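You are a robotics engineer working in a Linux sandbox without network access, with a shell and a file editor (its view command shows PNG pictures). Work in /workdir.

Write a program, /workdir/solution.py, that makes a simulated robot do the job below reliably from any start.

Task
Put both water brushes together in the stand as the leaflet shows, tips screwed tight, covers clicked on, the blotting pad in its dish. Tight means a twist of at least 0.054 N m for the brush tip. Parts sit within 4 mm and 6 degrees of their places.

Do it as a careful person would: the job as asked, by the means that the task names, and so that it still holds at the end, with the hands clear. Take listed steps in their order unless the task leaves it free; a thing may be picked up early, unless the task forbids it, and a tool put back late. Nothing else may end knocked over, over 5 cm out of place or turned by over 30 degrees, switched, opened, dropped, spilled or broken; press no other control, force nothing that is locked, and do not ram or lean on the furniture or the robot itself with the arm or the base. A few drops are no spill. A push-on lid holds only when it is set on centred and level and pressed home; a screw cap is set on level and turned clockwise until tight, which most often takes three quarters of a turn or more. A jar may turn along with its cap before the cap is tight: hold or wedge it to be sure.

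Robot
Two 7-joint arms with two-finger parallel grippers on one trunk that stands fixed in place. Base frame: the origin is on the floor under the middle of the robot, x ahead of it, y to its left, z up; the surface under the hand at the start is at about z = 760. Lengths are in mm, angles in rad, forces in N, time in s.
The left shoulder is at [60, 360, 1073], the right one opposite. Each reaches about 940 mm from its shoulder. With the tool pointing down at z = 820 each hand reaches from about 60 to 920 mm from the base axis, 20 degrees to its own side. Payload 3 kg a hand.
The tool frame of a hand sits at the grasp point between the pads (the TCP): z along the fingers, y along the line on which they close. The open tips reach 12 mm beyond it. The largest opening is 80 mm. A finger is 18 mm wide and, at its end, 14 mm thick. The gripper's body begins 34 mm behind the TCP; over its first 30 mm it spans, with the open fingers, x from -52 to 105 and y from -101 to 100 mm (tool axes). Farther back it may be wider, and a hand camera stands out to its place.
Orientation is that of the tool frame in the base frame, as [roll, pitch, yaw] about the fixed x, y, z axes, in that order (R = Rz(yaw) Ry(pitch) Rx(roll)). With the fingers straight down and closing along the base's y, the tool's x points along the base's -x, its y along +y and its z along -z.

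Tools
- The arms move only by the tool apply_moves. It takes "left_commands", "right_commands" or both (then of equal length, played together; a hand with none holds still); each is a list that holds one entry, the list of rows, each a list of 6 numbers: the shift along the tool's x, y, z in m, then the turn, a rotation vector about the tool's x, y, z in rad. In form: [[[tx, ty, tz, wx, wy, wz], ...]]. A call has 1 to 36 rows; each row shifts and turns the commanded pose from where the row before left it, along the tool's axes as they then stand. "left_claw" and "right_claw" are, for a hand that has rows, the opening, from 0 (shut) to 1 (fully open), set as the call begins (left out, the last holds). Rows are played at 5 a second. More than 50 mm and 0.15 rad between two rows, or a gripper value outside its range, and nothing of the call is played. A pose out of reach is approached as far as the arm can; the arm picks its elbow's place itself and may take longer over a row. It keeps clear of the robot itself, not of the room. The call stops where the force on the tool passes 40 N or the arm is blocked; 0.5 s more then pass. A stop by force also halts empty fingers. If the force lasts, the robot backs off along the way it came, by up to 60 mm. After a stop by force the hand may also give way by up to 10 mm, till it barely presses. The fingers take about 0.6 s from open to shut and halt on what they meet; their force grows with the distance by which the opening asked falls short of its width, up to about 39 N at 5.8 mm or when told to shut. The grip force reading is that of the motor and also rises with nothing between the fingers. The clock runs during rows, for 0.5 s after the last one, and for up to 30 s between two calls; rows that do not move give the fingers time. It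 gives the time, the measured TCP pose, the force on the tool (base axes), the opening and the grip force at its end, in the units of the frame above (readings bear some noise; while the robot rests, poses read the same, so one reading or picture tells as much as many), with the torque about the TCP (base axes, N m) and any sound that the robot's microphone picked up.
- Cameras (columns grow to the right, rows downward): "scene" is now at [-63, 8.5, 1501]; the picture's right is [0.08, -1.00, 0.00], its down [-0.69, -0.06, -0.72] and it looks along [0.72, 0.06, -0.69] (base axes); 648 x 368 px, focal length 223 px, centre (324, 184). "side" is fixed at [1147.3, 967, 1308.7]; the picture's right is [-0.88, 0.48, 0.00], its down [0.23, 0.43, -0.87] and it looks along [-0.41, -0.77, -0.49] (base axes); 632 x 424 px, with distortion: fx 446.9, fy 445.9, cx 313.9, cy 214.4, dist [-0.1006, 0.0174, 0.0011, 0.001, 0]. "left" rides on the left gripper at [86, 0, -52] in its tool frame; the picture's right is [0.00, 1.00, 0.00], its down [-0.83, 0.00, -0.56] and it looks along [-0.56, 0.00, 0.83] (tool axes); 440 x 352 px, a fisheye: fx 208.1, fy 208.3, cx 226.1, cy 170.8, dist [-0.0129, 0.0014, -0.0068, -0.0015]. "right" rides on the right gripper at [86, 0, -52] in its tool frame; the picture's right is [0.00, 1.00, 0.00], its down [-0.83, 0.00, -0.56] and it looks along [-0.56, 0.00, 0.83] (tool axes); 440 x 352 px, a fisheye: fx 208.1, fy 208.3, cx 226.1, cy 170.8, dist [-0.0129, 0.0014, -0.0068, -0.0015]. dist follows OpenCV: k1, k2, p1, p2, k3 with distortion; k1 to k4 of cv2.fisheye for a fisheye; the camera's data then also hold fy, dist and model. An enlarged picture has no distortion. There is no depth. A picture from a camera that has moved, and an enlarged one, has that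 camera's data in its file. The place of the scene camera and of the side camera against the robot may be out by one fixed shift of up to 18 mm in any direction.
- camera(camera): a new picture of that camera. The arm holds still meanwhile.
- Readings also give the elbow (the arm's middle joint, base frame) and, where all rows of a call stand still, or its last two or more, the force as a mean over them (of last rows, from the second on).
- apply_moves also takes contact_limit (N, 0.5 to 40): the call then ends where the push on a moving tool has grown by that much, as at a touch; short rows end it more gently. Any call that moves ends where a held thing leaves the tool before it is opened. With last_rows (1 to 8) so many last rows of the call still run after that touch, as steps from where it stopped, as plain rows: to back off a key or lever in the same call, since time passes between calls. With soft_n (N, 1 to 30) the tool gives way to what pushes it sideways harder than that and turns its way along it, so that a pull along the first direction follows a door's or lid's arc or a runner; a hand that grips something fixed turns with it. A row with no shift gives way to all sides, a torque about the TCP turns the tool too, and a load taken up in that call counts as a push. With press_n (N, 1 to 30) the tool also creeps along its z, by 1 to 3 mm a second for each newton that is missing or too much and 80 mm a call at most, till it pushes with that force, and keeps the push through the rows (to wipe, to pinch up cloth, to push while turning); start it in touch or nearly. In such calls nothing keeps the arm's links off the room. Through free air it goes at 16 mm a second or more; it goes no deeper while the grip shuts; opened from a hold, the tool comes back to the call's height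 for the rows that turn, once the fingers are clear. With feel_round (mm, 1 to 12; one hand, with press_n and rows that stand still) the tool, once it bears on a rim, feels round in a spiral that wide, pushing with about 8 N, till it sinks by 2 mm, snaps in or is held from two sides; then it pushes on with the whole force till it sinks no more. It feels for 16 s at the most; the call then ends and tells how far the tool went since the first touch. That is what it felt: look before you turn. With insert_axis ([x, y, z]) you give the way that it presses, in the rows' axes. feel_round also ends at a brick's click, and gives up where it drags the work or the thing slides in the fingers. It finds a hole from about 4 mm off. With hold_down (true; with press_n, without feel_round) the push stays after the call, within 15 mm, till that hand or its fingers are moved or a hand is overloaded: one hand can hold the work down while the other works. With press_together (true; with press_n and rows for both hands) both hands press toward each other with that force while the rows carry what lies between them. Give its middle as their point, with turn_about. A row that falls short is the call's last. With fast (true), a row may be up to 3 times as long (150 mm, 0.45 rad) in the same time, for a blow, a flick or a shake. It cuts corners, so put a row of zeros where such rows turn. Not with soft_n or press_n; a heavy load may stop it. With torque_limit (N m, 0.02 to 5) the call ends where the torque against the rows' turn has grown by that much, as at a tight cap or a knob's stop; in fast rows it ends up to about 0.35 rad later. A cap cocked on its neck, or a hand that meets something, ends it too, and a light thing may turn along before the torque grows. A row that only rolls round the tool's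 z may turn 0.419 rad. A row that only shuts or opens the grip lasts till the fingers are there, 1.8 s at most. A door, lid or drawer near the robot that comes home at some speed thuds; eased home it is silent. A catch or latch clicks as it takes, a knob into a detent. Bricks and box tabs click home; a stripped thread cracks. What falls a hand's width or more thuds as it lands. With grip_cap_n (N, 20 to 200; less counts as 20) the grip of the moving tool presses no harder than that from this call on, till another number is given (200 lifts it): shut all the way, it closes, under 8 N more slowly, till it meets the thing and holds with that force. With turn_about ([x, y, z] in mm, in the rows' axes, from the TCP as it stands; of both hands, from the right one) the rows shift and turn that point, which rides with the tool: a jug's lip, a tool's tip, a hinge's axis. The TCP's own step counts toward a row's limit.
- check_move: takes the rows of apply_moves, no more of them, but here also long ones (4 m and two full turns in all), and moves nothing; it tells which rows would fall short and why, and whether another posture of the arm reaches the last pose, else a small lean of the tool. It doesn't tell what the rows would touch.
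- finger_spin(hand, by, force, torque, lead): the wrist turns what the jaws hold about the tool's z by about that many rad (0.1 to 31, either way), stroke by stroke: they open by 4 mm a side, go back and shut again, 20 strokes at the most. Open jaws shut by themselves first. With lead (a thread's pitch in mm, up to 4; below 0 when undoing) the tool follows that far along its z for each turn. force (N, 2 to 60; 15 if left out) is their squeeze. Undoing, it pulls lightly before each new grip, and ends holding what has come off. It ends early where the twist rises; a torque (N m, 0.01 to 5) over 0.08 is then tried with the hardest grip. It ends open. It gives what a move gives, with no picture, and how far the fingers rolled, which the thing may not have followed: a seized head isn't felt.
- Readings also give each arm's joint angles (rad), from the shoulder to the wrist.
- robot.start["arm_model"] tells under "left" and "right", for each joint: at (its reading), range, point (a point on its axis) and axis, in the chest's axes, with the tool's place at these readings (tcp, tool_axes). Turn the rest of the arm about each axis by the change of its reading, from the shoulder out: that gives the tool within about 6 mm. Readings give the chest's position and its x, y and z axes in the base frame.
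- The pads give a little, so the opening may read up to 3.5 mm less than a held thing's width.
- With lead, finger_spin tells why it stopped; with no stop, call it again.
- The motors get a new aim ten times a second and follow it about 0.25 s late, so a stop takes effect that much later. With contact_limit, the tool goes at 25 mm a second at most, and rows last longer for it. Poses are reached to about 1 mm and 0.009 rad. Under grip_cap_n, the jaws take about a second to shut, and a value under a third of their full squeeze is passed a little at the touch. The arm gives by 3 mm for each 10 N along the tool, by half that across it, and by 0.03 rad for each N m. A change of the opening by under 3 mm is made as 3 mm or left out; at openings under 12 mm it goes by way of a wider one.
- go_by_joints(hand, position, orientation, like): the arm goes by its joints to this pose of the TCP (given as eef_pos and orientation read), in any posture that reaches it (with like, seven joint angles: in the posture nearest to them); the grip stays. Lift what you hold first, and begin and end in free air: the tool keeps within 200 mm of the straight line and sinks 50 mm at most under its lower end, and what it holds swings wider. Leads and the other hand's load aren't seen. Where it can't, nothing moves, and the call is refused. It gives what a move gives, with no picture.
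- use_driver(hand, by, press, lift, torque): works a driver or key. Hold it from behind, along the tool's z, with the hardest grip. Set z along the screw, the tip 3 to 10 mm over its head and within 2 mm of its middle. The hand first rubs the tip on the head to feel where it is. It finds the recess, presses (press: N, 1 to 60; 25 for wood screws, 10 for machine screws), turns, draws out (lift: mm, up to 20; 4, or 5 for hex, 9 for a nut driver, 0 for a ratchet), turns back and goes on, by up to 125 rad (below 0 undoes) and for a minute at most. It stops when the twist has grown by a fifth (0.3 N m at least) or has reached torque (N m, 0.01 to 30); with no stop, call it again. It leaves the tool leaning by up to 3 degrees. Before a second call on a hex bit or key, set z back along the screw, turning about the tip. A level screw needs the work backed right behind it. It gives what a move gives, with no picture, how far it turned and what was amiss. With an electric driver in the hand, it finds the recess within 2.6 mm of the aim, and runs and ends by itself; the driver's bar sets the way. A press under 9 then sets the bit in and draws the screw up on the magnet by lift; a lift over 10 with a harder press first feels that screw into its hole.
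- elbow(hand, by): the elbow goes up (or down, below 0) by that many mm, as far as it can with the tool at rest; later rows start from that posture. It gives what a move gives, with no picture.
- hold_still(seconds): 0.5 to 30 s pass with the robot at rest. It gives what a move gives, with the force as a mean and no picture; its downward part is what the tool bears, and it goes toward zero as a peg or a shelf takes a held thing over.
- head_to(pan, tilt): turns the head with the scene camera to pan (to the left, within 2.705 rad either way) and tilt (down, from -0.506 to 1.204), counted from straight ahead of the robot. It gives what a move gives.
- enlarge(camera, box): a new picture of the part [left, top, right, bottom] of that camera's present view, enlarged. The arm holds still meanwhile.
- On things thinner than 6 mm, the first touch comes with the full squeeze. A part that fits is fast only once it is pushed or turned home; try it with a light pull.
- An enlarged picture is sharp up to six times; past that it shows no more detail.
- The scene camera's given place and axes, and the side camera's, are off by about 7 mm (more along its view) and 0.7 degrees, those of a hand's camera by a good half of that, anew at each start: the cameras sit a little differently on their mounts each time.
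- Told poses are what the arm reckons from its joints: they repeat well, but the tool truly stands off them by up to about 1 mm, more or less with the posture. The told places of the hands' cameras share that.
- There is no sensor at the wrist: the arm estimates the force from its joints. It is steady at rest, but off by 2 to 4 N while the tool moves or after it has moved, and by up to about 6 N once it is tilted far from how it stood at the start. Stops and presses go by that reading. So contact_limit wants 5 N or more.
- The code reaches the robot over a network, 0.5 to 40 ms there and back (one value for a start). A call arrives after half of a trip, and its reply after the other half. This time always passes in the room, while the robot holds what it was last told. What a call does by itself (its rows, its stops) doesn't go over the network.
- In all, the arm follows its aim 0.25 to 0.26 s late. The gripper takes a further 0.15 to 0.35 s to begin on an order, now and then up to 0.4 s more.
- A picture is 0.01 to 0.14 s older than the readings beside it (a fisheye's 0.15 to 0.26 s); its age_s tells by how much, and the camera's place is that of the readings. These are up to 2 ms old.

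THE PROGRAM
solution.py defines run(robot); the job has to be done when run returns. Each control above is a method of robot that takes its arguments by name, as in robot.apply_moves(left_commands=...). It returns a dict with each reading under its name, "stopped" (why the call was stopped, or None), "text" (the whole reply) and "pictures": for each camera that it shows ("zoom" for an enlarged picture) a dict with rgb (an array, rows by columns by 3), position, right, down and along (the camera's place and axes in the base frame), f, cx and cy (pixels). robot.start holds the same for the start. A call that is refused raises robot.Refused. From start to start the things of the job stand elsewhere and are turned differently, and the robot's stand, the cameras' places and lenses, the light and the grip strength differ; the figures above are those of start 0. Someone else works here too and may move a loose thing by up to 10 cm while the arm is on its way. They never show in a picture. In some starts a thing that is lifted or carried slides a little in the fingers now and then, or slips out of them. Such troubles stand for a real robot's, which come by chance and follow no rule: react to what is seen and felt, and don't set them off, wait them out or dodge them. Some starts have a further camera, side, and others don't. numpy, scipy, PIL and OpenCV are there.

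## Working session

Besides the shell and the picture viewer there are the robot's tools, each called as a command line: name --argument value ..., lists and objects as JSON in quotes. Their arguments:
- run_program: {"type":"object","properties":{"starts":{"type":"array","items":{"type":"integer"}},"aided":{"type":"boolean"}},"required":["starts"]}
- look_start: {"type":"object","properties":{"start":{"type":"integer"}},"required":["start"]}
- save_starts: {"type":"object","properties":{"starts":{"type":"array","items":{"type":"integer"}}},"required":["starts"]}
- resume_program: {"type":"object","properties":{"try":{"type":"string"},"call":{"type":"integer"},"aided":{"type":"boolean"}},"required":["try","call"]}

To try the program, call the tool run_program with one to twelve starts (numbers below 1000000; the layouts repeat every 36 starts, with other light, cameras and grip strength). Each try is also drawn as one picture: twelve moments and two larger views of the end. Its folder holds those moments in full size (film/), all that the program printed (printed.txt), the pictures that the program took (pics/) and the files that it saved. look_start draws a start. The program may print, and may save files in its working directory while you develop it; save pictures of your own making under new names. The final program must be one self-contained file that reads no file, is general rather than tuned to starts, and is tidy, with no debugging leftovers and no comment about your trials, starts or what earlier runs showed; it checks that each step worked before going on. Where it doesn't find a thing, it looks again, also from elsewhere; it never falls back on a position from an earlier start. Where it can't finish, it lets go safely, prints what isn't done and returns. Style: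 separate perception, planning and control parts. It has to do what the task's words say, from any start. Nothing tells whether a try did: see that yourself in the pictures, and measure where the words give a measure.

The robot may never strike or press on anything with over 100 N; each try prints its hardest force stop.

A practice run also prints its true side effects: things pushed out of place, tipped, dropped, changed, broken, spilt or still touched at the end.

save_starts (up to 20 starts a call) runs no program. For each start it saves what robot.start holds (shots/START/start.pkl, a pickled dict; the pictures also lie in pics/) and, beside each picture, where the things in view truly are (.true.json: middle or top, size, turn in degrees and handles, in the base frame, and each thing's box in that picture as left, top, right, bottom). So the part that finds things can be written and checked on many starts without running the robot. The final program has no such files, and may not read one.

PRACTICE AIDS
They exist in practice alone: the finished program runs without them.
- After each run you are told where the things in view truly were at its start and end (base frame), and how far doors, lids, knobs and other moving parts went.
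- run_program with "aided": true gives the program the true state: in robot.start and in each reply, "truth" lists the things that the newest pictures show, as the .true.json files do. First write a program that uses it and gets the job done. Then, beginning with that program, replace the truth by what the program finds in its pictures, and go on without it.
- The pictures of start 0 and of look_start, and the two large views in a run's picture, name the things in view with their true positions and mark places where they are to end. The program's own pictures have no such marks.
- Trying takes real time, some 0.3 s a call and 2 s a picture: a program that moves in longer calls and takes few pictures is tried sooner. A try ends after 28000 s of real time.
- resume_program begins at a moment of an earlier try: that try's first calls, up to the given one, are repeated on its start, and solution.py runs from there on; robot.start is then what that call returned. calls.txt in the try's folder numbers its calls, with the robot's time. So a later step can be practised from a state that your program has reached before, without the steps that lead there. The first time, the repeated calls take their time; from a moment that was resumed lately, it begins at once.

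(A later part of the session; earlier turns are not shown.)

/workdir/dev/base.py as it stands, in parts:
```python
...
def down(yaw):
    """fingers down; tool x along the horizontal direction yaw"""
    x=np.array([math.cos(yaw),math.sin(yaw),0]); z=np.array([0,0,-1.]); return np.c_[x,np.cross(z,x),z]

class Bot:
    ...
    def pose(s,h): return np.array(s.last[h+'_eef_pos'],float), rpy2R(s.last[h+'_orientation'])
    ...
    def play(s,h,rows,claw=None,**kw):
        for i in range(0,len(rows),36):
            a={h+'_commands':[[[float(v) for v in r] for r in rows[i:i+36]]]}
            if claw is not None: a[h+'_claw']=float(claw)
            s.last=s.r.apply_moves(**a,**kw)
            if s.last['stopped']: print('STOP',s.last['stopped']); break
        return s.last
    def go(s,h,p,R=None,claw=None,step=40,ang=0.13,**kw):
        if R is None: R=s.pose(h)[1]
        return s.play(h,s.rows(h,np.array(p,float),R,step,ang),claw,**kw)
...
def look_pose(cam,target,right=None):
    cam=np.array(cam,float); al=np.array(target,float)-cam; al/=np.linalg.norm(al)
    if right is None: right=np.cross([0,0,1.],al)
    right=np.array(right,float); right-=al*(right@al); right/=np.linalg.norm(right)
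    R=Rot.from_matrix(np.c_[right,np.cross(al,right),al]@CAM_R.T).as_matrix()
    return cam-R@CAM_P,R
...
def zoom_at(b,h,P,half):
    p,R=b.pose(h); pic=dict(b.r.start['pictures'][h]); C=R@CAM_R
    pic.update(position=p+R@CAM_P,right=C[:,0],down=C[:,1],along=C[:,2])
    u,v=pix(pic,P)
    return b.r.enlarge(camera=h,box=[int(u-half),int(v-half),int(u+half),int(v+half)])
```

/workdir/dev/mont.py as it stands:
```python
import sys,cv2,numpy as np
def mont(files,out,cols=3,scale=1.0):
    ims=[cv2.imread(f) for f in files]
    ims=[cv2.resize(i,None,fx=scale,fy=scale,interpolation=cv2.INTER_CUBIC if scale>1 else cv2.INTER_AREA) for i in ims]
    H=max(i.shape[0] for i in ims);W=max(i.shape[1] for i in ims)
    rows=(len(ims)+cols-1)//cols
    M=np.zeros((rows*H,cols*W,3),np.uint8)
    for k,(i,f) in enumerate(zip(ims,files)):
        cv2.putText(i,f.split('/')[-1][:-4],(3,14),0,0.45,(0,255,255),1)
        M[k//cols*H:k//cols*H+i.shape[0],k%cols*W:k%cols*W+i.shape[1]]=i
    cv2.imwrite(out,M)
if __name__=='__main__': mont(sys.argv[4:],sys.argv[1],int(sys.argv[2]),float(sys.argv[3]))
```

View /workdir/pics/c.png

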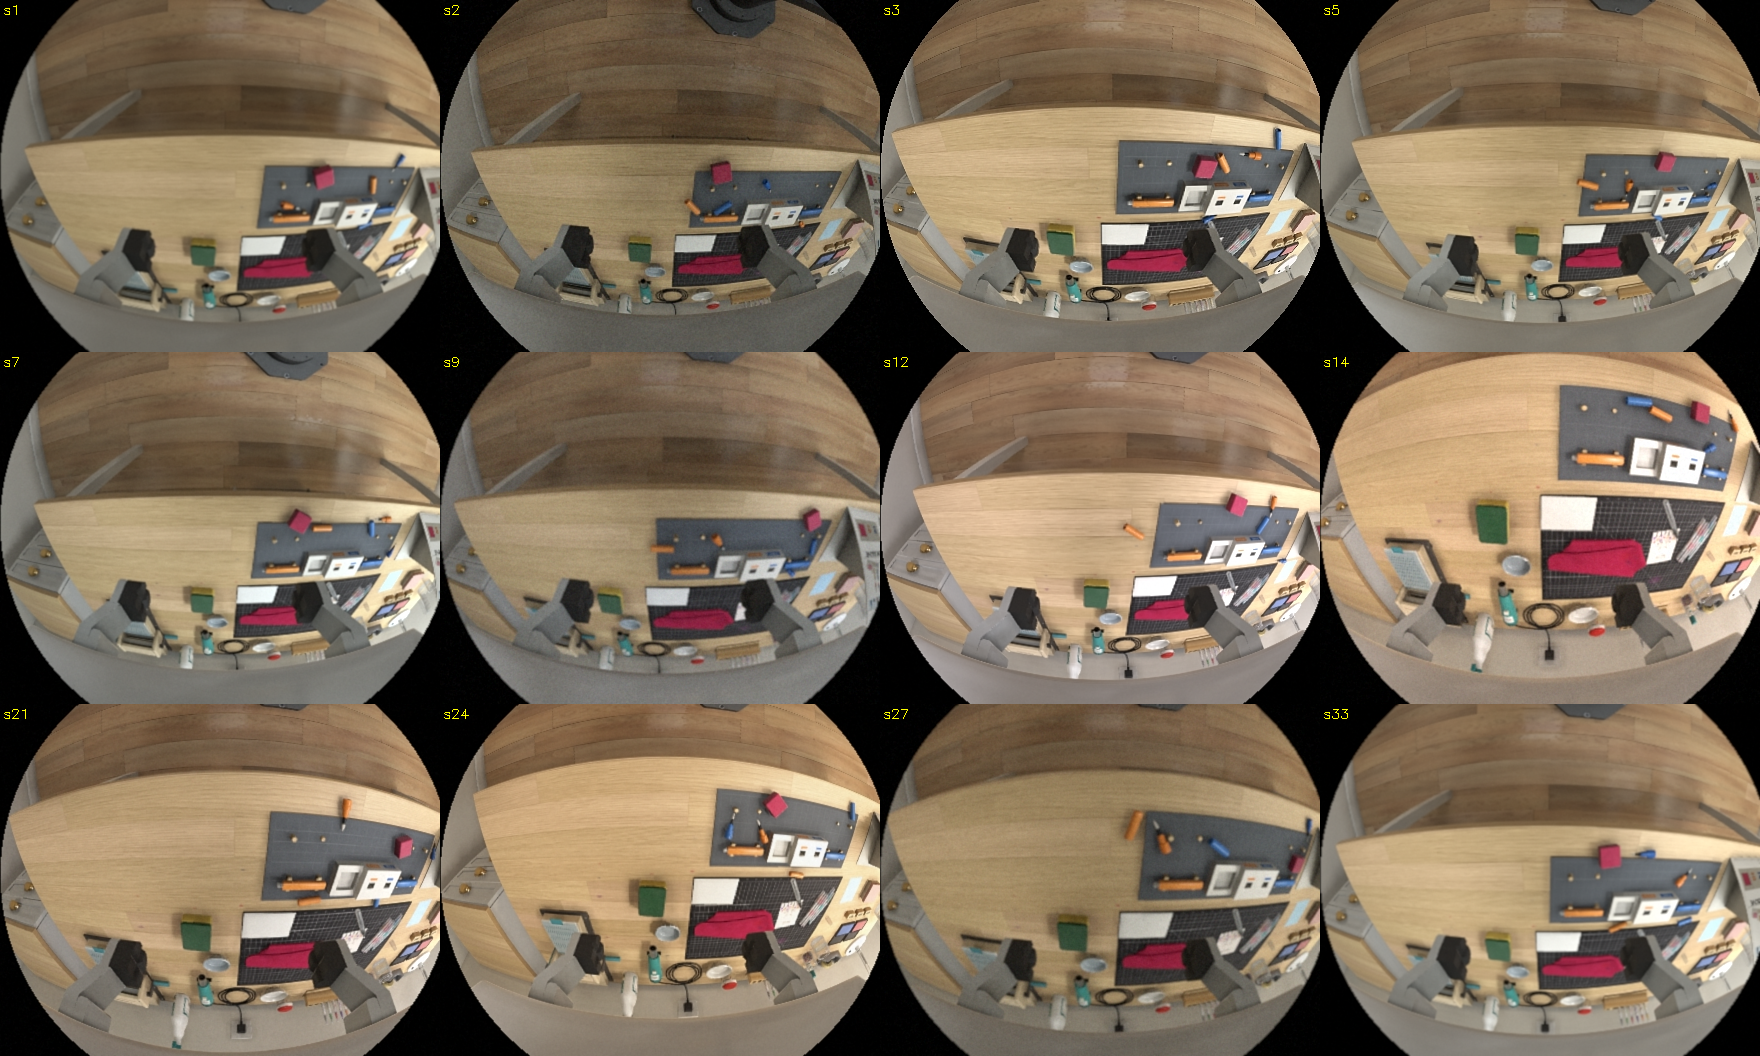

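```bash
cd /workdir; cat > dev/kin.py <<'E'
def skew(v): return np.array([[0,-v[2],v[1]],[v[2],0,-v[0]],[-v[1],v[0],0.]])
def rotvec(R):
    return cv2.Rodrigues(np.ascontiguousarray(R))[0].ravel()
def rot(v): return cv2.Rodrigues(np.array(v,float))[0]
class Kin:
    def __init__(s,start,h):
        m=start['arm_model'][h]; c=np.array(start['chest position'],float)
        s.q0=np.array(m['at']); s.lim=np.array(m['range']); s.pt=np.array(m['point'])+c
        s.ax=np.array(m['axis']); s.ax/=np.linalg.norm(s.ax,axis=1)[:,None]
        s.tcp=np.array(m['tcp'])+c; s.R=Rot.from_matrix(np.array(m['tool_axes']).T).as_matrix()
        s.K=[skew(a) for a in s.ax]; s.K2=[k@k for k in s.K]
    def fk(s,q):
        R=np.eye(3); t=np.zeros(3); P=np.empty((7,3)); A=np.empty((7,3))
        for i in range(7):
            P[i]=R@s.pt[i]+t; A[i]=R@s.ax[i]; d=q[i]-s.q0[i]
            R=R@(np.eye(3)+math.sin(d)*s.K[i]+(1-math.cos(d))*s.K2[i]); t=P[i]-R@s.pt[i]
        return R@s.tcp+t,R@s.R,P,A
    def ik(s,p,R,q,margin=0.1,it=60):
        lo,hi=s.lim[:,0]+margin,s.lim[:,1]-margin; q=np.clip(q,lo,hi)
        for k in range(it):
            pp,RR,P,A=s.fk(q)
            e=np.r_[(p-pp)/300,rotvec(R@RR.T)]
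            if np.linalg.norm(e)<1e-3: return q
            J=np.r_[np.cross(A,pp-P).T/300,A.T]
            for _ in range(2):
                dq=J.T@np.linalg.solve(J@J.T+(1e-4+0.02*e@e)*np.eye(6),e)
                bad=((q<=lo)&(dq<0))|((q>=hi)&(dq>0))
                if not bad.any(): break
                J[:,bad]=0
            q=np.clip(q+dq*min(1,0.5/np.abs(dq).max()),lo,hi)
        return None
def tilted(az,tilt,cam_top=True):
    """tool z points along azimuth az, tilt from straight down"""
    h=np.array([math.cos(az),math.sin(az),0]); Z=np.array([0,0,1.])
    z=h*math.sin(tilt)-Z*math.cos(tilt); x=h*math.cos(tilt)+Z*math.sin(tilt)
    if not cam_top: x=-x
    return np.c_[x,np.cross(z,x),z]
E
cat > dev/t1.py <<'E'
exec(open('dev/base.py').read()); exec(open('dev/kin.py').read())
import pickle
st=pickle.load(open('shots/0/start.pkl','rb')); rng=np.random.default_rng(0)
np.set_printoptions(precision=2,suppress=True,linewidth=200)
K=Kin(st,'right')
print(K.fk([-0.023, -0.674, -0.188, 2.482, -0.12, 1.325, -0.141])[0])
for P in ([630,-112,840],[630,90,840],[780,-13,840],[780,90,840],[780,-110,840],[700,0,840]):
  for tilt in (45,60,75,90):
    best=None
    for k in range(25):
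        q=K.ik(np.array(P,float),tilted(0,math.radians(tilt)),rng.uniform(K.lim[:,0],K.lim[:,1])*[.4,.5,.4,1,1,1,1])
        if q is None: continue
        m=np.minimum(q-K.lim[:,0],K.lim[:,1]-q).min(); J=K.fk(q)[2]
        if J[3][2]>1100 and (best is None or m>best[0]): best=(m,q,J[3],J[5])
    print(P,tilt,best)
E
time python3 dev/t1.py
```

```text
[ 400.25 -449.64 1150.22]
[630, -112, 840] 45 (np.float64(0.7552402541210714), array([ 0.21,  0.52,  0.18,  2.06, -2.11,  0.38, -0.8 ]), array([ 278.19, -297.67, 1307.79]), array([ 527.06, -175.02, 1029.84]))
[630, -112, 840] 60 (np.float64(0.44160983686696076), array([ 0.72,  0.52, -0.26,  2.11, -2.42,  0.55, -0.27]), array([ 244.46, -226.37, 1306.99]), array([ 493.16, -135.22, 1017.03]))
[630, -112, 840] 75 (np.float64(0.4234418656422285), array([ 1.18,  0.68, -0.64,  2.17, -2.44,  0.76,  0.06]), array([ 200.38, -146.74, 1276.66]), array([ 452.77, -106.7 ,  978.45]))
[630, -112, 840] 90 (np.float64(0.6092906959843885), array([-1.63, -1.01,  2.25,  2.16, -2.24,  0.89,  0.3 ]), array([ 140.32,  -68.34, 1196.27]), array([422.84, -85.86, 924.03]))
[630, 90, 840] 45 (np.float64(0.9818536035081805), array([ 0.49,  0.75,  0.24,  1.71, -1.61,  0.58, -1.13]), array([ 291.31, -213.02, 1250.59]), array([ 509.99,   10.26, 1012.77]))
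[630, 90, 840] 60 (np.float64(0.9816212706102224), array([ 0.86,  0.75, -0.14,  1.73, -1.84,  0.6 , -0.72]), array([ 247.17, -158.82, 1249.51]), array([ 483.83,   31.98, 1000.86]))
[630, 90, 840] 75 (np.float64(0.5179457312666826), array([-1.52, -1.21,  2.09,  1.71, -1.57,  0.28, -0.3 ]), array([ 116.28,  -46.65, 1146.33]), array([451.79,  64.06, 974.82]))
[630, 90, 840] 90 (np.float64(0.5159935608522672), array([ 0.63,  0.88,  0.25,  1.79, -2.35,  1.36, -0.48]), array([ 285.66, -170.15, 1213.34]), array([422.98,  49.46, 918.13]))
[780, -13, 840] 45 (np.float64(0.7934352486704292), array([ 0.26,  0.93,  0.23,  1.41, -1.54,  0.41, -1.46]), array([ 347.02, -264.64, 1196.11]), array([ 640.63, -100.5 ,  993.42]))
[780, -13, 840] 60 (np.float64(0.8122714209689376), array([ 0.41,  0.92,  0.06,  1.43, -2.03,  0.46, -0.87]), array([ 333.31, -234.4 , 1200.16]), array([628.94, -80.54, 992.39]))
[780, -13, 840] 75 (np.float64(0.6583919380718806), array([ 0.98,  1.07, -0.64,  1.42, -2.11,  0.42, -0.24]), array([ 272.76, -130.65, 1166.84]), array([602.17, -33.8 , 976.2 ]))
[780, -13, 840] 90 (np.float64(0.6151986437351418), array([ 1.02,  1.11, -0.6 ,  1.48, -2.19,  0.77, -0.12]), array([ 264.78, -118.02, 1151.69]), array([572.98, -23.48, 927.39]))
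[780, 90, 840] 45 (np.float64(0.6435162905393441), array([ 0.58,  1.08, -0.01,  1.14, -1.07,  0.44, -1.68]), array([ 326.99, -187.38, 1147.71]), array([626.94,   2.46, 979.72]))
[780, 90, 840] 60 (np.float64(0.6444319167780457), array([ 0.59,  1.08, -0.01,  1.15, -1.67,  0.5 , -1.13]), array([ 324.58, -183.83, 1147.99]), array([619.51,  10.48, 976.25]))
[780, 90, 840] 75 (np.float64(0.6205089864099975), array([ 0.74,  1.11, -0.18,  1.17, -1.97,  0.63, -0.71]), array([ 305.59, -155.89, 1141.53]), array([597.23,  32.47, 957.95]))
[780, 90, 840] 90 (np.float64(0.572909898882257), array([ 0.74,  1.15, -0.11,  1.19, -2.23,  0.94, -0.52]), array([ 304.57, -149.99, 1125.52]), array([572.96,  45.99, 916.24]))
[780, -110, 840] 45 (np.float64(0.8656587930655576), array([ 0.01,  0.86,  0.35,  1.57, -1.79,  0.36, -1.36]), array([ 350.13, -329.71, 1219.71]), array([ 646.56, -196.17,  999.42]))
[780, -110, 840] 60 (np.float64(0.5606931637052326), array([ 0.42,  0.82, -0.11,  1.56, -2.3 ,  0.35, -0.56]), array([ 326.18, -250.9 , 1227.53]), array([ 637.97, -156.86, 1008.04]))
[780, -110, 840] 75 (np.float64(0.376062051188665), array([ 0.77,  0.89, -0.45,  1.63, -2.49,  0.57, -0.09]), array([ 294.47, -181.08, 1213.23]), array([ 602.71, -117.69,  978.27]))
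[780, -110, 840] 90 (np.float64(0.5055541605026459), array([-2.05, -1.13,  2.36,  1.66, -2.35,  0.76,  0.19]), array([ 254.23, -110.62, 1155.3 ]), array([572.98, -93.72, 926.5 ]))
[700, 0, 840] 45 (np.float64(0.9729110002842566), array([ 0.4 ,  0.75,  0.12,  1.69, -1.66,  0.4 , -1.18]), array([ 310.14, -243.64, 1247.71]), array([ 577.58,  -81.24, 1010.36]))
[700, 0, 840] 60 (np.float64(0.8731643860532408), array([ 0.98,  0.84, -0.53,  1.66, -1.97,  0.3 , -0.49]), array([ 251.5 , -147.24, 1230.25]), array([ 559.5 ,  -41.59, 1010.69]))
[700, 0, 840] 75 (np.float64(0.6962550799039318), array([ 1.29,  1.03, -0.83,  1.69, -2.08,  0.43, -0.08]), array([ 200.27,  -88.04, 1187.25]), array([522.74,  -6.75, 978.34]))
[700, 0, 840] 90 (np.float64(0.6384932401740073), array([ 1.07,  0.93, -0.47,  1.77, -2.22,  0.97, -0.14]), array([ 234.29, -116.59, 1203.59]), array([492.94, -12.1 , 927.16]))<string>:30: RuntimeWarning: divide by zero encountered in scalar divide

real	0m3.579s
user	0m3.535s
sys	0m0.104s
```

```bash
cd /workdir; cat >> dev/base.py <<'E'
def view(b,h,T,az,el,dist,size):
    """camera at elevation el, standing on the side az of T"""
    T=np.array(T,float); az=math.radians(az); el=math.radians(el)
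    cam=T+dist*np.array([math.cos(az)*math.cos(el),math.sin(az)*math.cos(el),math.sin(el)])
    p,R=look_pose(cam,T,right=[math.sin(az),-math.cos(az),0])
    r=b.go(h,p,R); b.play(h,[[0]*6]*2)
    print(h,T,np.round(np.array(b.pose(h)[0])-p,1),b.last[h+'_joint angles'])
    return zoom_at(b,h,T,max(18,208*math.atan(size/2/dist)))
E
cat dev/base.py > solution.py; cat >> solution.py <<'E'
def run(robot):
    b=Bot(robot)
    b.go('left',[400,450,1150],down(math.pi))
    S=[730,27,790]
    for az,el in ((180,56),(180,80),(225,56),(270,60),(135,60),(180,40)):
        view(b,'right',S,az,el,230,200)
    view(b,'right',[730,60,800],180,75,190,90)
    view(b,'right',[730,-22,780],180,75,200,80)
    view(b,'right',[740,-120,780],180,80,200,120)
    view(b,'right',[740,-160,780],180,80,190,36)
    view(b,'right',[740,-160,780],260,45,200,50)
    view(b,'right',[740,-80,780],120,45,200,50)
    view(b,'right',[794,-154,770],289,85,200,70)
    view(b,'right',[794,-154,770],199,45,200,60)
    view(b,'right',[646,-179,771],170,85,200,70)
    view(b,'right',[646,-179,771],100,45,200,60)
    view(b,'right',[620,-64,773],127,85,200,70)
    view(b,'right',[620,-64,773],217,45,200,60)
    b.go('right',[500,-350,1050],down(math.pi))
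    b.go('left',[600,100,1100],down(math.pi))
    view(b,'left',[746,266,770],225,80,220,70)
    view(b,'left',[746,266,770],290,50,220,60)
    view(b,'left',[789,183,777],220,70,220,80)
E
```

```text
(no output)
```

run_program --starts '[0]' --aided true

```text
start 0: the program ran to its end; ended at 78 s after 66 calls; force stops 0; side effects: none; picture: runs/006_start0/film.png
truly, at the start (base frame, mm): blotting pad middle [789.0, 183.0, 777.0], turned 61.0 degrees; brush barrel middle [740.0, 180.0, 780.0], turned -180.0 degrees; brush barrel middle [740.0, -120.0, 780.0], turned 0.0 degrees; brush tip middle [646.0, -179.0, 771.0], turned -100.0 degrees; brush cover middle [746.0, 266.0, 770.0], turned 135.0 degrees; brush tip middle [794.0, -154.0, 770.0], turned 19.0 degrees; brush cover middle [620.0, -64.0, 773.0], turned 37.0 degrees; brush stand middle [730.0, 27.0, 783.0], turned -90.0 degrees; project board middle [700.0, 30.0, 770.0], turned -90.0 degrees; blank white card middle [867.0, -166.0, 765.0], its own corners [[825.0, -222.0, 765.0], [907.0, -223.0, 765.0], [909.0, -110.0, 765.0], [827.0, -109.0, 765.0]], 100% lying open; sponge middle [880.0, -325.0, 776.0]; water brush middle [864.0, 81.0, 772.0], turned 146.0 degrees; water brush leaflet middle [668.0, 528.0, 893.0], turned -89.0 degrees; terry cloth middle [994.0, -68.0, 772.0], its own corners [[1006.0, 27.0, 768.0], [979.0, -119.0, 768.0], [981.0, -202.0, 772.0], [955.0, 9.0, 781.0]], 52% lying open; ink mixing dish middle [1005.0, -285.0, 773.0], turned -90.0 degrees; brush head middle [920.0, 122.0, 772.0], turned 150.0 degrees
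truly, at the end (base frame, mm): blotting pad middle [789.0, 183.0, 777.0], turned 61.0 degrees; brush barrel middle [740.0, 180.0, 780.0], turned -180.0 degrees; brush barrel middle [740.0, -120.0, 780.0], turned 0.0 degrees; brush tip middle [646.0, -179.0, 771.0], turned -100.0 degrees; brush cover middle [746.0, 266.0, 770.0], turned 135.0 degrees; brush tip middle [794.0, -154.0, 770.0], turned 19.0 degrees; brush cover middle [620.0, -64.0, 773.0], turned 37.0 degrees; pen cap middle [896.0, 200.0, 771.0], turned -103.0 degrees; pen cap middle [886.0, 246.0, 771.0], turned -105.0 degrees; water brush middle [864.0, 81.0, 772.0], turned 146.0 degrees; pen cap middle [903.0, 254.0, 771.0], turned 72.0 degrees; brush stand middle [730.0, 27.0, 783.0], turned -90.0 degrees; brush head middle [920.0, 122.0, 772.0], turned 150.0 degrees; harbour brush pen middle [938.0, 230.0, 770.0], turned -105.0 degrees; melon brush pen middle [949.0, 186.0, 770.0], turned -103.0 degrees; project board middle [700.0, 30.0, 770.0], turned -90.0 degrees
right [730.  27. 790.] [-0.5  0.  -0.8] [0.461, 0.745, 0.127, 1.339, -0.099, 1.068, 0.604]
right [730.  27. 790.] [-30.1  -0.3  -2.9] [0.456, 1.166, 0.152, 0.552, -0.031, 1.616, 0.527]
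right [730.  27. 790.] [0.1 0.5 0.1] [0.332, 0.74, 0.243, 1.363, -0.187, 1.065, -0.18]
right [730.  27. 790.] [-0.4 -0.4 -0.2] [0.3, 0.88, 0.326, 1.122, -0.333, 1.227, -0.93]
right [730.  27. 790.] [0.1 0.4 0.3] [0.539, 0.874, 0.017, 1.094, 0.066, 1.189, 1.304]
right [730.  27. 790.] [-0.9  0.5 -0.2] [0.59, 0.564, 0.009, 1.759, -0.278, 0.609, 0.812]
right [730.  60. 800.] [-26.9 -10.2   1.6] [0.49, 1.171, 0.133, 0.606, -0.044, 1.503, 0.557]
right [730. -22. 780.] [-20.1  53.1   8.6] [0.469, 1.236, 0.133, 0.492, -0.024, 1.59, 0.525]
right [ 740. -120.  780.] [-32.5 112.2   7.4] [0.417, 1.269, 0.138, 0.431, -0.014, 1.672, 0.473]
right [ 740. -160.  780.] [-21.   84.7   9.3] [0.328, 1.274, 0.126, 0.438, 0.003, 1.738, 0.389]
right [ 740. -160.  780.] [ 0.7 -0.1  0.6] [-0.147, 0.653, 0.391, 1.696, -0.08, 0.771, -1.183]
right [740. -80. 780.] [ 0.1  0.2 -1.1] [0.707, 0.792, -0.284, 1.412, 0.016, 0.955, 1.548]
right [ 794. -154.  770.] [ 0.5  0.1 -0.2] [0.407, 0.953, 0.031, 1.119, -0.583, 1.19, -1.223]
right [ 794. -154.  770.] [-0.4 -0.   0.2] [0.265, 0.656, 0.003, 1.688, 0.019, 0.614, -0.08]
right [ 646. -179.  771.] [0.3 0.1 0.2] [0.23, 0.801, -0.017, 1.318, 0.199, 1.496, 0.332]
right [ 646. -179.  771.] [-0.4  0.1  0.1] [0.752, 0.52, -0.367, 1.909, 0.007, 0.791, 1.815]
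right [620. -64. 773.] [-0.2 -0.1  0. ] [0.305, 0.593, 0.017, 1.717, 0.548, 1.068, 0.922]
right [620. -64. 773.] [ 0.5 -0.2 -0.1] [0.356, 0.346, 0.112, 2.218, -0.01, 0.403, -0.18]
left [746. 266. 770.] [ 0.9 -0.1 -0.8] [-0.028, 0.876, 0.096, 1.152, 0.241, 1.414, 0.749]
left [746. 266. 770.] [ 0.3  0.  -0.1] [0.407, 0.763, -0.253, 1.408, 0.103, 1.044, 2.084]
left [789. 183. 777.] [0.1 0.3 0.3] [0.152, 0.941, 0.079, 1.012, 0.129, 1.346, 0.866]
```

```bash
cd /workdir; P=runs/006_start0/pics; F=($P/*zoom.png); python3 dev/mont.py pics/c.png 4 1 ${F[@]:0:7} ${F[@]:10:2} ${F[20]};  python3 dev/mont.py pics/d.png 4 1 ${F[@]:12:8}
```

```text
(no output)
```

View /workdir/pics/c.png

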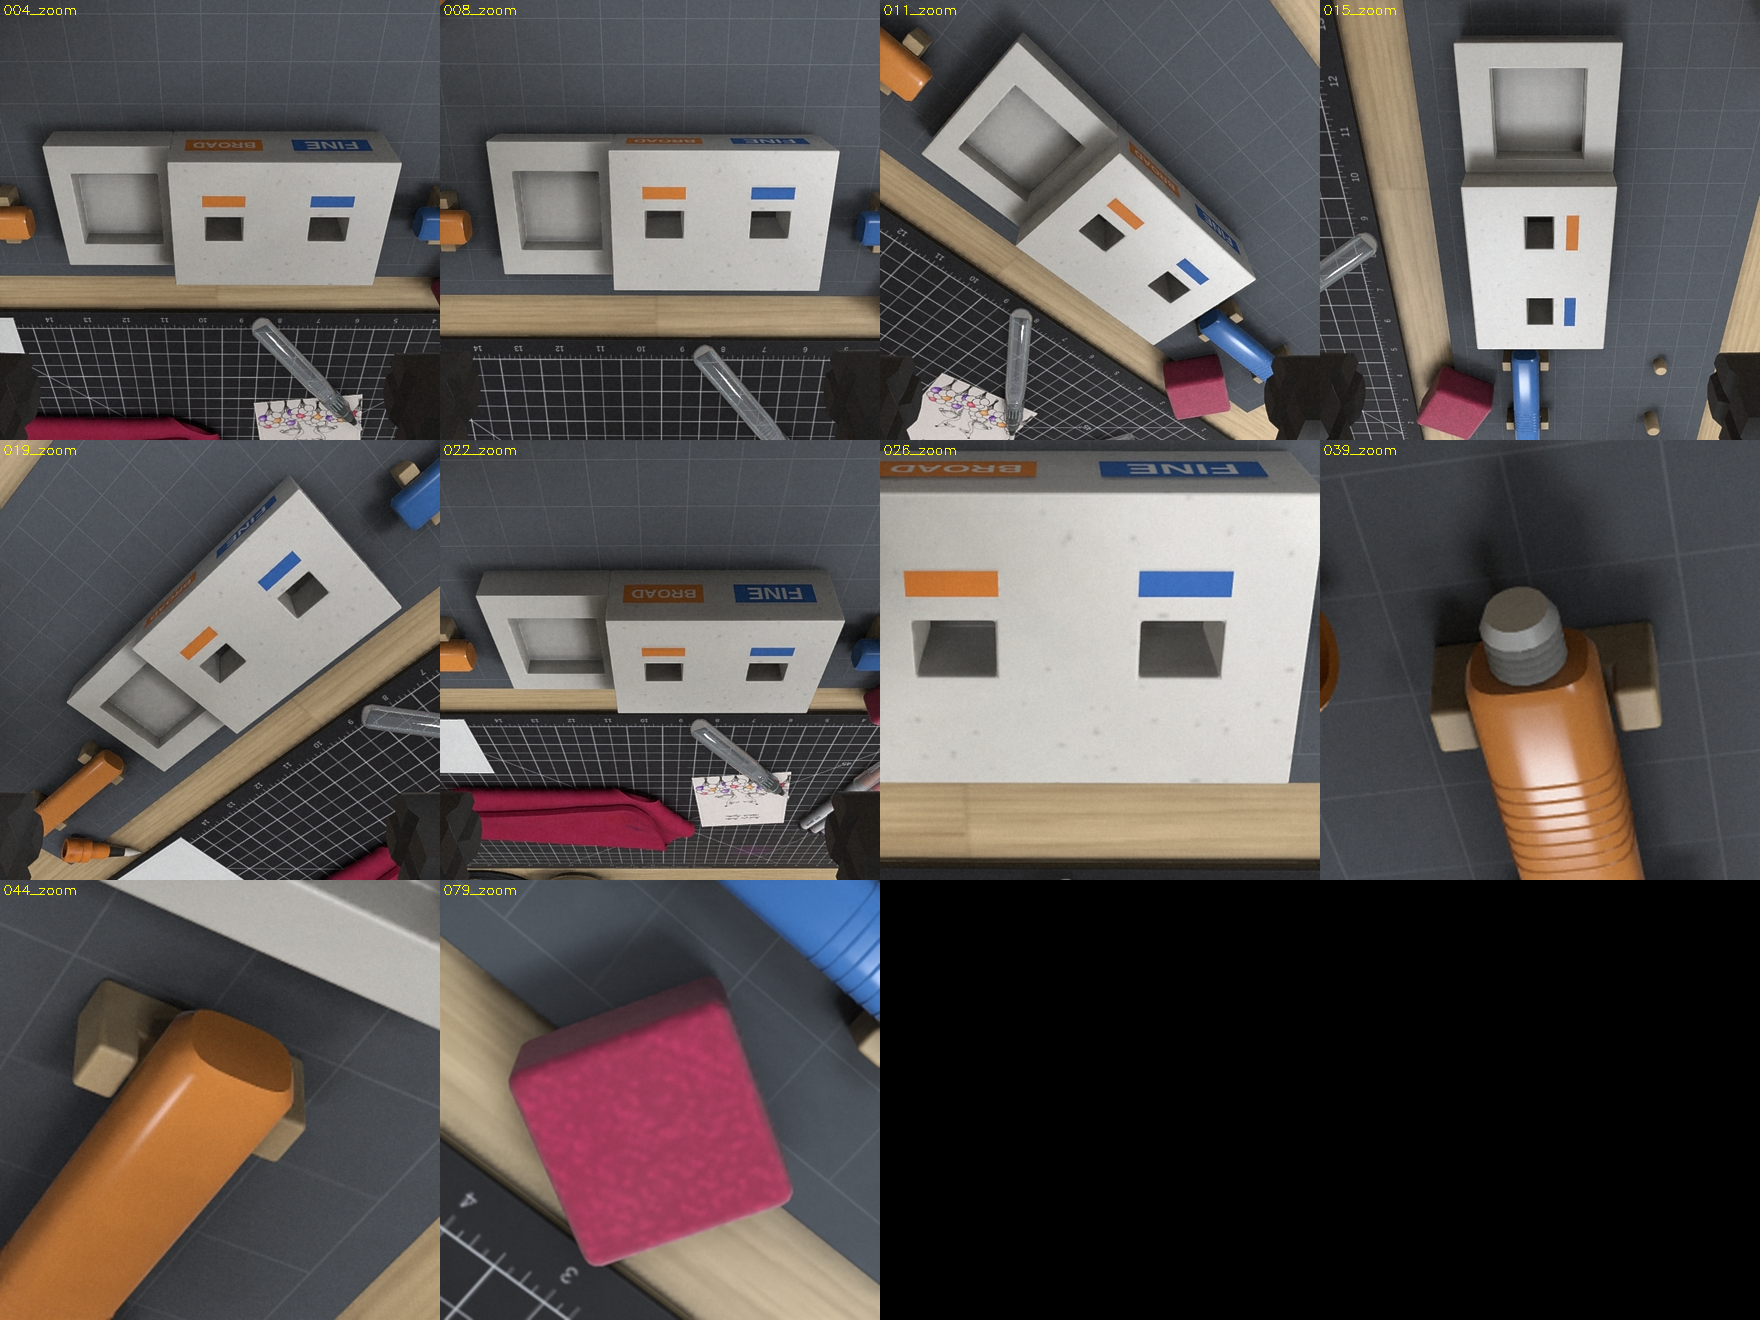

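View /workdir/pics/d.png

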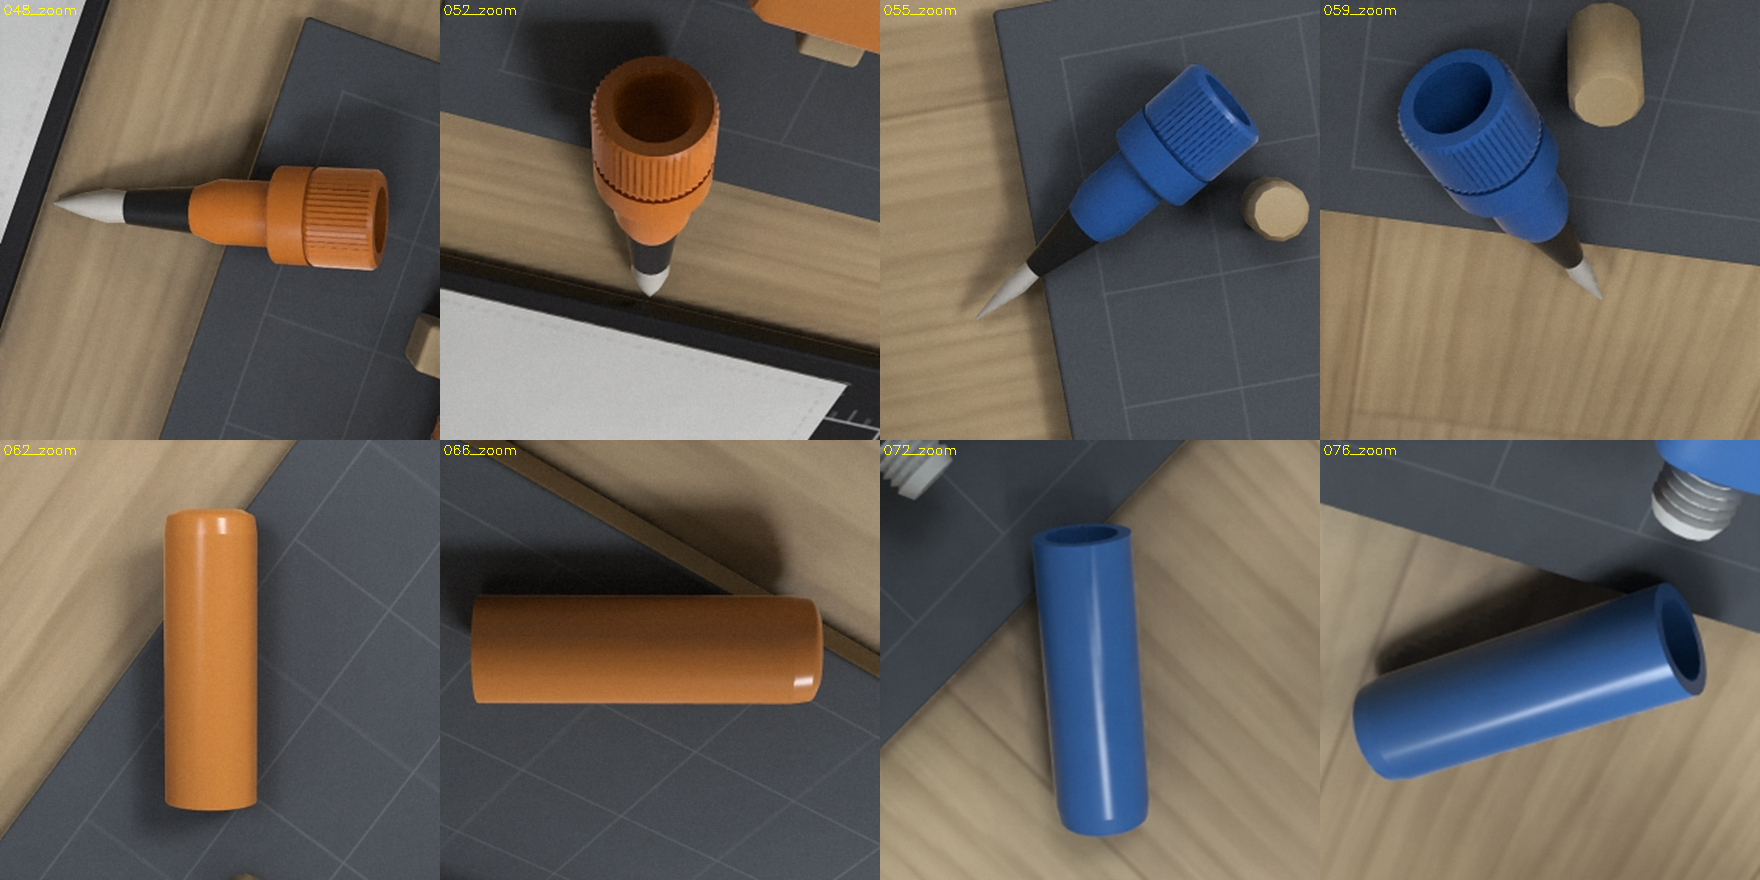

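```bash
cd /workdir; cat > dev/util.py <<'E'
import json,glob,cv2,numpy as np
def load(f):
    d=json.load(open(f[:-4]+'.json')); d={k:(np.array(v,float) if isinstance(v,list) else v) for k,v in d.items()}
    d['rgb']=cv2.imread(f)[:,:,::-1].copy(); return d
E
cat > dev/t2.py <<'E'
exec(open('dev/base.py').read()); exec(open('dev/kin.py').read()); exec(open('dev/util.py').read())
from scipy.optimize import least_squares
from scipy.ndimage import map_coordinates, gaussian_filter
np.set_printoptions(precision=2,suppress=True,linewidth=200)
F=sorted(glob.glob('runs/006_start0/pics/*zoom.png'))[:7]; pics=[load(f) for f in F]
def proj(pic,c,P):
    R=np.c_[pic['right'],pic['down'],pic['along']]; p=pic['position']+R@c[:3]; R=R@rot(c[3:6]/100)
    d=(P-p)@R; return np.c_[pic['cx']+pic['f']*d[:,0]/d[:,2],pic['cy']+pic['f']*d[:,1]/d[:,2]]
names='hw v0 v1 sp hu hv l0 l1 lv zl dv dh ve'.split()
D0=np.array([36,-48,48,23,7,9,-18,-12,10,-15,-77,21,-113.])
def rect(u0,u1,v0,v1,z,sign,n=12):
    C=np.array([[u0,v0,z],[u1,v0,z],[u1,v1,z],[u0,v1,z]]); out=[]
    for i in range(4):
        a,b=C[i],C[(i+1)%4]; t=np.linspace(.15,.85,n)[:,None]; d=(b-a)/np.linalg.norm(b-a)
        out.append((a+t*(b-a),np.tile(sign*np.array([d[1],-d[0],0]),(n,1))))
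    return out
def model(x):
    hw,v0,v1,sp,hu,hv,l0,l1,lv,zl,dv,dh,ve=x[10:]
    E=rect(-hw,hw,v0,v1,0,1)
    for s in(-1,1): E+=rect(-hu,hu,s*sp-hv,s*sp+hv,0,-1)+rect(l0,l1,s*sp-lv,s*sp+lv,0,-1)
    e=rect(-hw,hw,ve,v0-8,zl,1); E+=[e[0],e[1],e[3]]
    e=rect(-dh,dh,dv-dh,dv+dh,zl,-1); E+=e
    P=np.vstack([e[0] for e in E]);N=np.vstack([e[1] for e in E]); R=rot([0,0,x[9]/100])
    return P@R.T+x[6:9],N@R.T
x=np.r_[np.zeros(6),730,60.5,800,0,D0]
for rng in (14,10,6,4,3,3):
    obs=[]
    P,N=model(x)
    for pic in pics:
        g=gaussian_filter(pic['rgb'].min(2).astype(float),0.8)
        a=proj(pic,x[:6],P); T=np.cross(N,[0,0,1.]); t=proj(pic,x[:6],P+T)-a; n=np.c_[t[:,1],-t[:,0]]; n/=np.linalg.norm(n,axis=1)[:,None]
        n*=np.sign(((proj(pic,x[:6],P+N)-a)*n).sum(1))[:,None]
        s=np.arange(-rng,rng+.01,.25); Q=a[:,None]+n[:,None]*s[None,:,None]
        v=map_coordinates(g,[Q[...,1]-.5,Q[...,0]-.5],order=3,mode='nearest'); d=-np.gradient(v,s,axis=1); k=d.argmax(1)
        ok=(d.max(1)>5)&(k>0)&(k<len(s)-1)&(a.min(1)>5)&(a.max(1)<435)
        obs.append((ok,a+n*s[k][:,None],n))
    def res(x):
        P,N=model(x)
        return np.concatenate([((proj(pic,x[:6],P)-q)*n).sum(1)[ok] for pic,(ok,q,n) in zip(pics,obs)]+[(x[10:]-D0)*.2,[(x[10]-36)*100]])
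    r=least_squares(res,x,loss='cauchy',f_scale=max(.5,rng/5)); x=r.x
    print(rng,np.median(np.abs(r.fun)),x[:10],dict(zip(names,x[10:].round(2).tolist())))
P,N=model(x)
for i,pic in enumerate(pics):
    im=cv2.resize(pic['rgb'][:,:,::-1],None,fx=2,fy=2)
    for u in proj(pic,x[:6],P): cv2.circle(im,tuple((u*2).astype(int)),1,(0,255,0),-1)
    cv2.imwrite(f'/tmp/o{i}.png',im)
E
python3 dev/t2.py; python3 dev/mont.py pics/c.png 2 0.8 /tmp/o0.png /tmp/o3.png /tmp/o4.png /tmp/o6.png
```

```text
14 0.2606081048555007 [  1.49   0.56  -6.24  -1.1    0.39  -0.6  729.96  55.35 800.2    0.75] {'hw': 36.0, 'v0': -50.16, 'v1': 52.72, 'sp': 24.89, 'hu': 7.07, 'hv': 9.17, 'l0': -18.74, 'l1': -12.86, 'lv': 9.86, 'zl': -15.85, 'dv': -75.79, 'dh': 22.0, 've': -110.49}
10 0.18563591024188614 [  3.8    1.    -6.18  -1.    -0.61  -0.43 730.16  54.95 800.42   0.4 ] {'hw': 35.99, 'v0': -50.0, 'v1': 52.86, 'sp': 25.07, 'hu': 7.08, 'hv': 9.24, 'l0': -18.74, 'l1': -12.79, 'lv': 10.0, 'zl': -15.98, 'dv': -78.14, 'dh': 21.51, 've': -110.19}
6 0.22801602604151885 [  3.79   0.97  -6.14  -0.99  -0.6   -0.49 730.14  54.96 800.33   0.44] {'hw': 35.99, 'v0': -50.01, 'v1': 52.84, 'sp': 25.08, 'hu': 7.08, 'hv': 9.24, 'l0': -18.75, 'l1': -12.78, 'lv': 10.0, 'zl': -15.95, 'dv': -78.34, 'dh': 21.4, 've': -110.2}
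4 0.17233857021199664 [  2.67   0.82  -3.81  -1.04  -0.13  -0.71 730.05  54.71 800.17   0.76] {'hw': 35.59, 'v0': -49.57, 'v1': 52.35, 'sp': 24.83, 'hu': 7.01, 'hv': 9.15, 'l0': -18.55, 'l1': -12.64, 'lv': 9.9, 'zl': -15.83, 'dv': -77.58, 'dh': 21.2, 've': -109.11}
3 0.21498100082255234 [  2.63   0.82  -3.84  -1.04  -0.11  -0.73 730.05  54.72 800.15   0.79] {'hw': 35.6, 'v0': -49.56, 'v1': 52.36, 'sp': 24.84, 'hu': 7.01, 'hv': 9.15, 'l0': -18.55, 'l1': -12.66, 'lv': 9.9, 'zl': -15.84, 'dv': -77.55, 'dh': 21.22, 've': -109.14}
3 0.23959737404979517 [  2.59   0.83  -3.74  -1.04  -0.09  -0.73 730.05  54.7  800.15   0.79] {'hw': 35.59, 'v0': -49.55, 'v1': 52.34, 'sp': 24.83, 'hu': 7.01, 'hv': 9.15, 'l0': -18.54, 'l1': -12.66, 'lv': 9.89, 'zl': -15.84, 'dv': -77.5, 'dh': 21.21, 've': -109.08}
```

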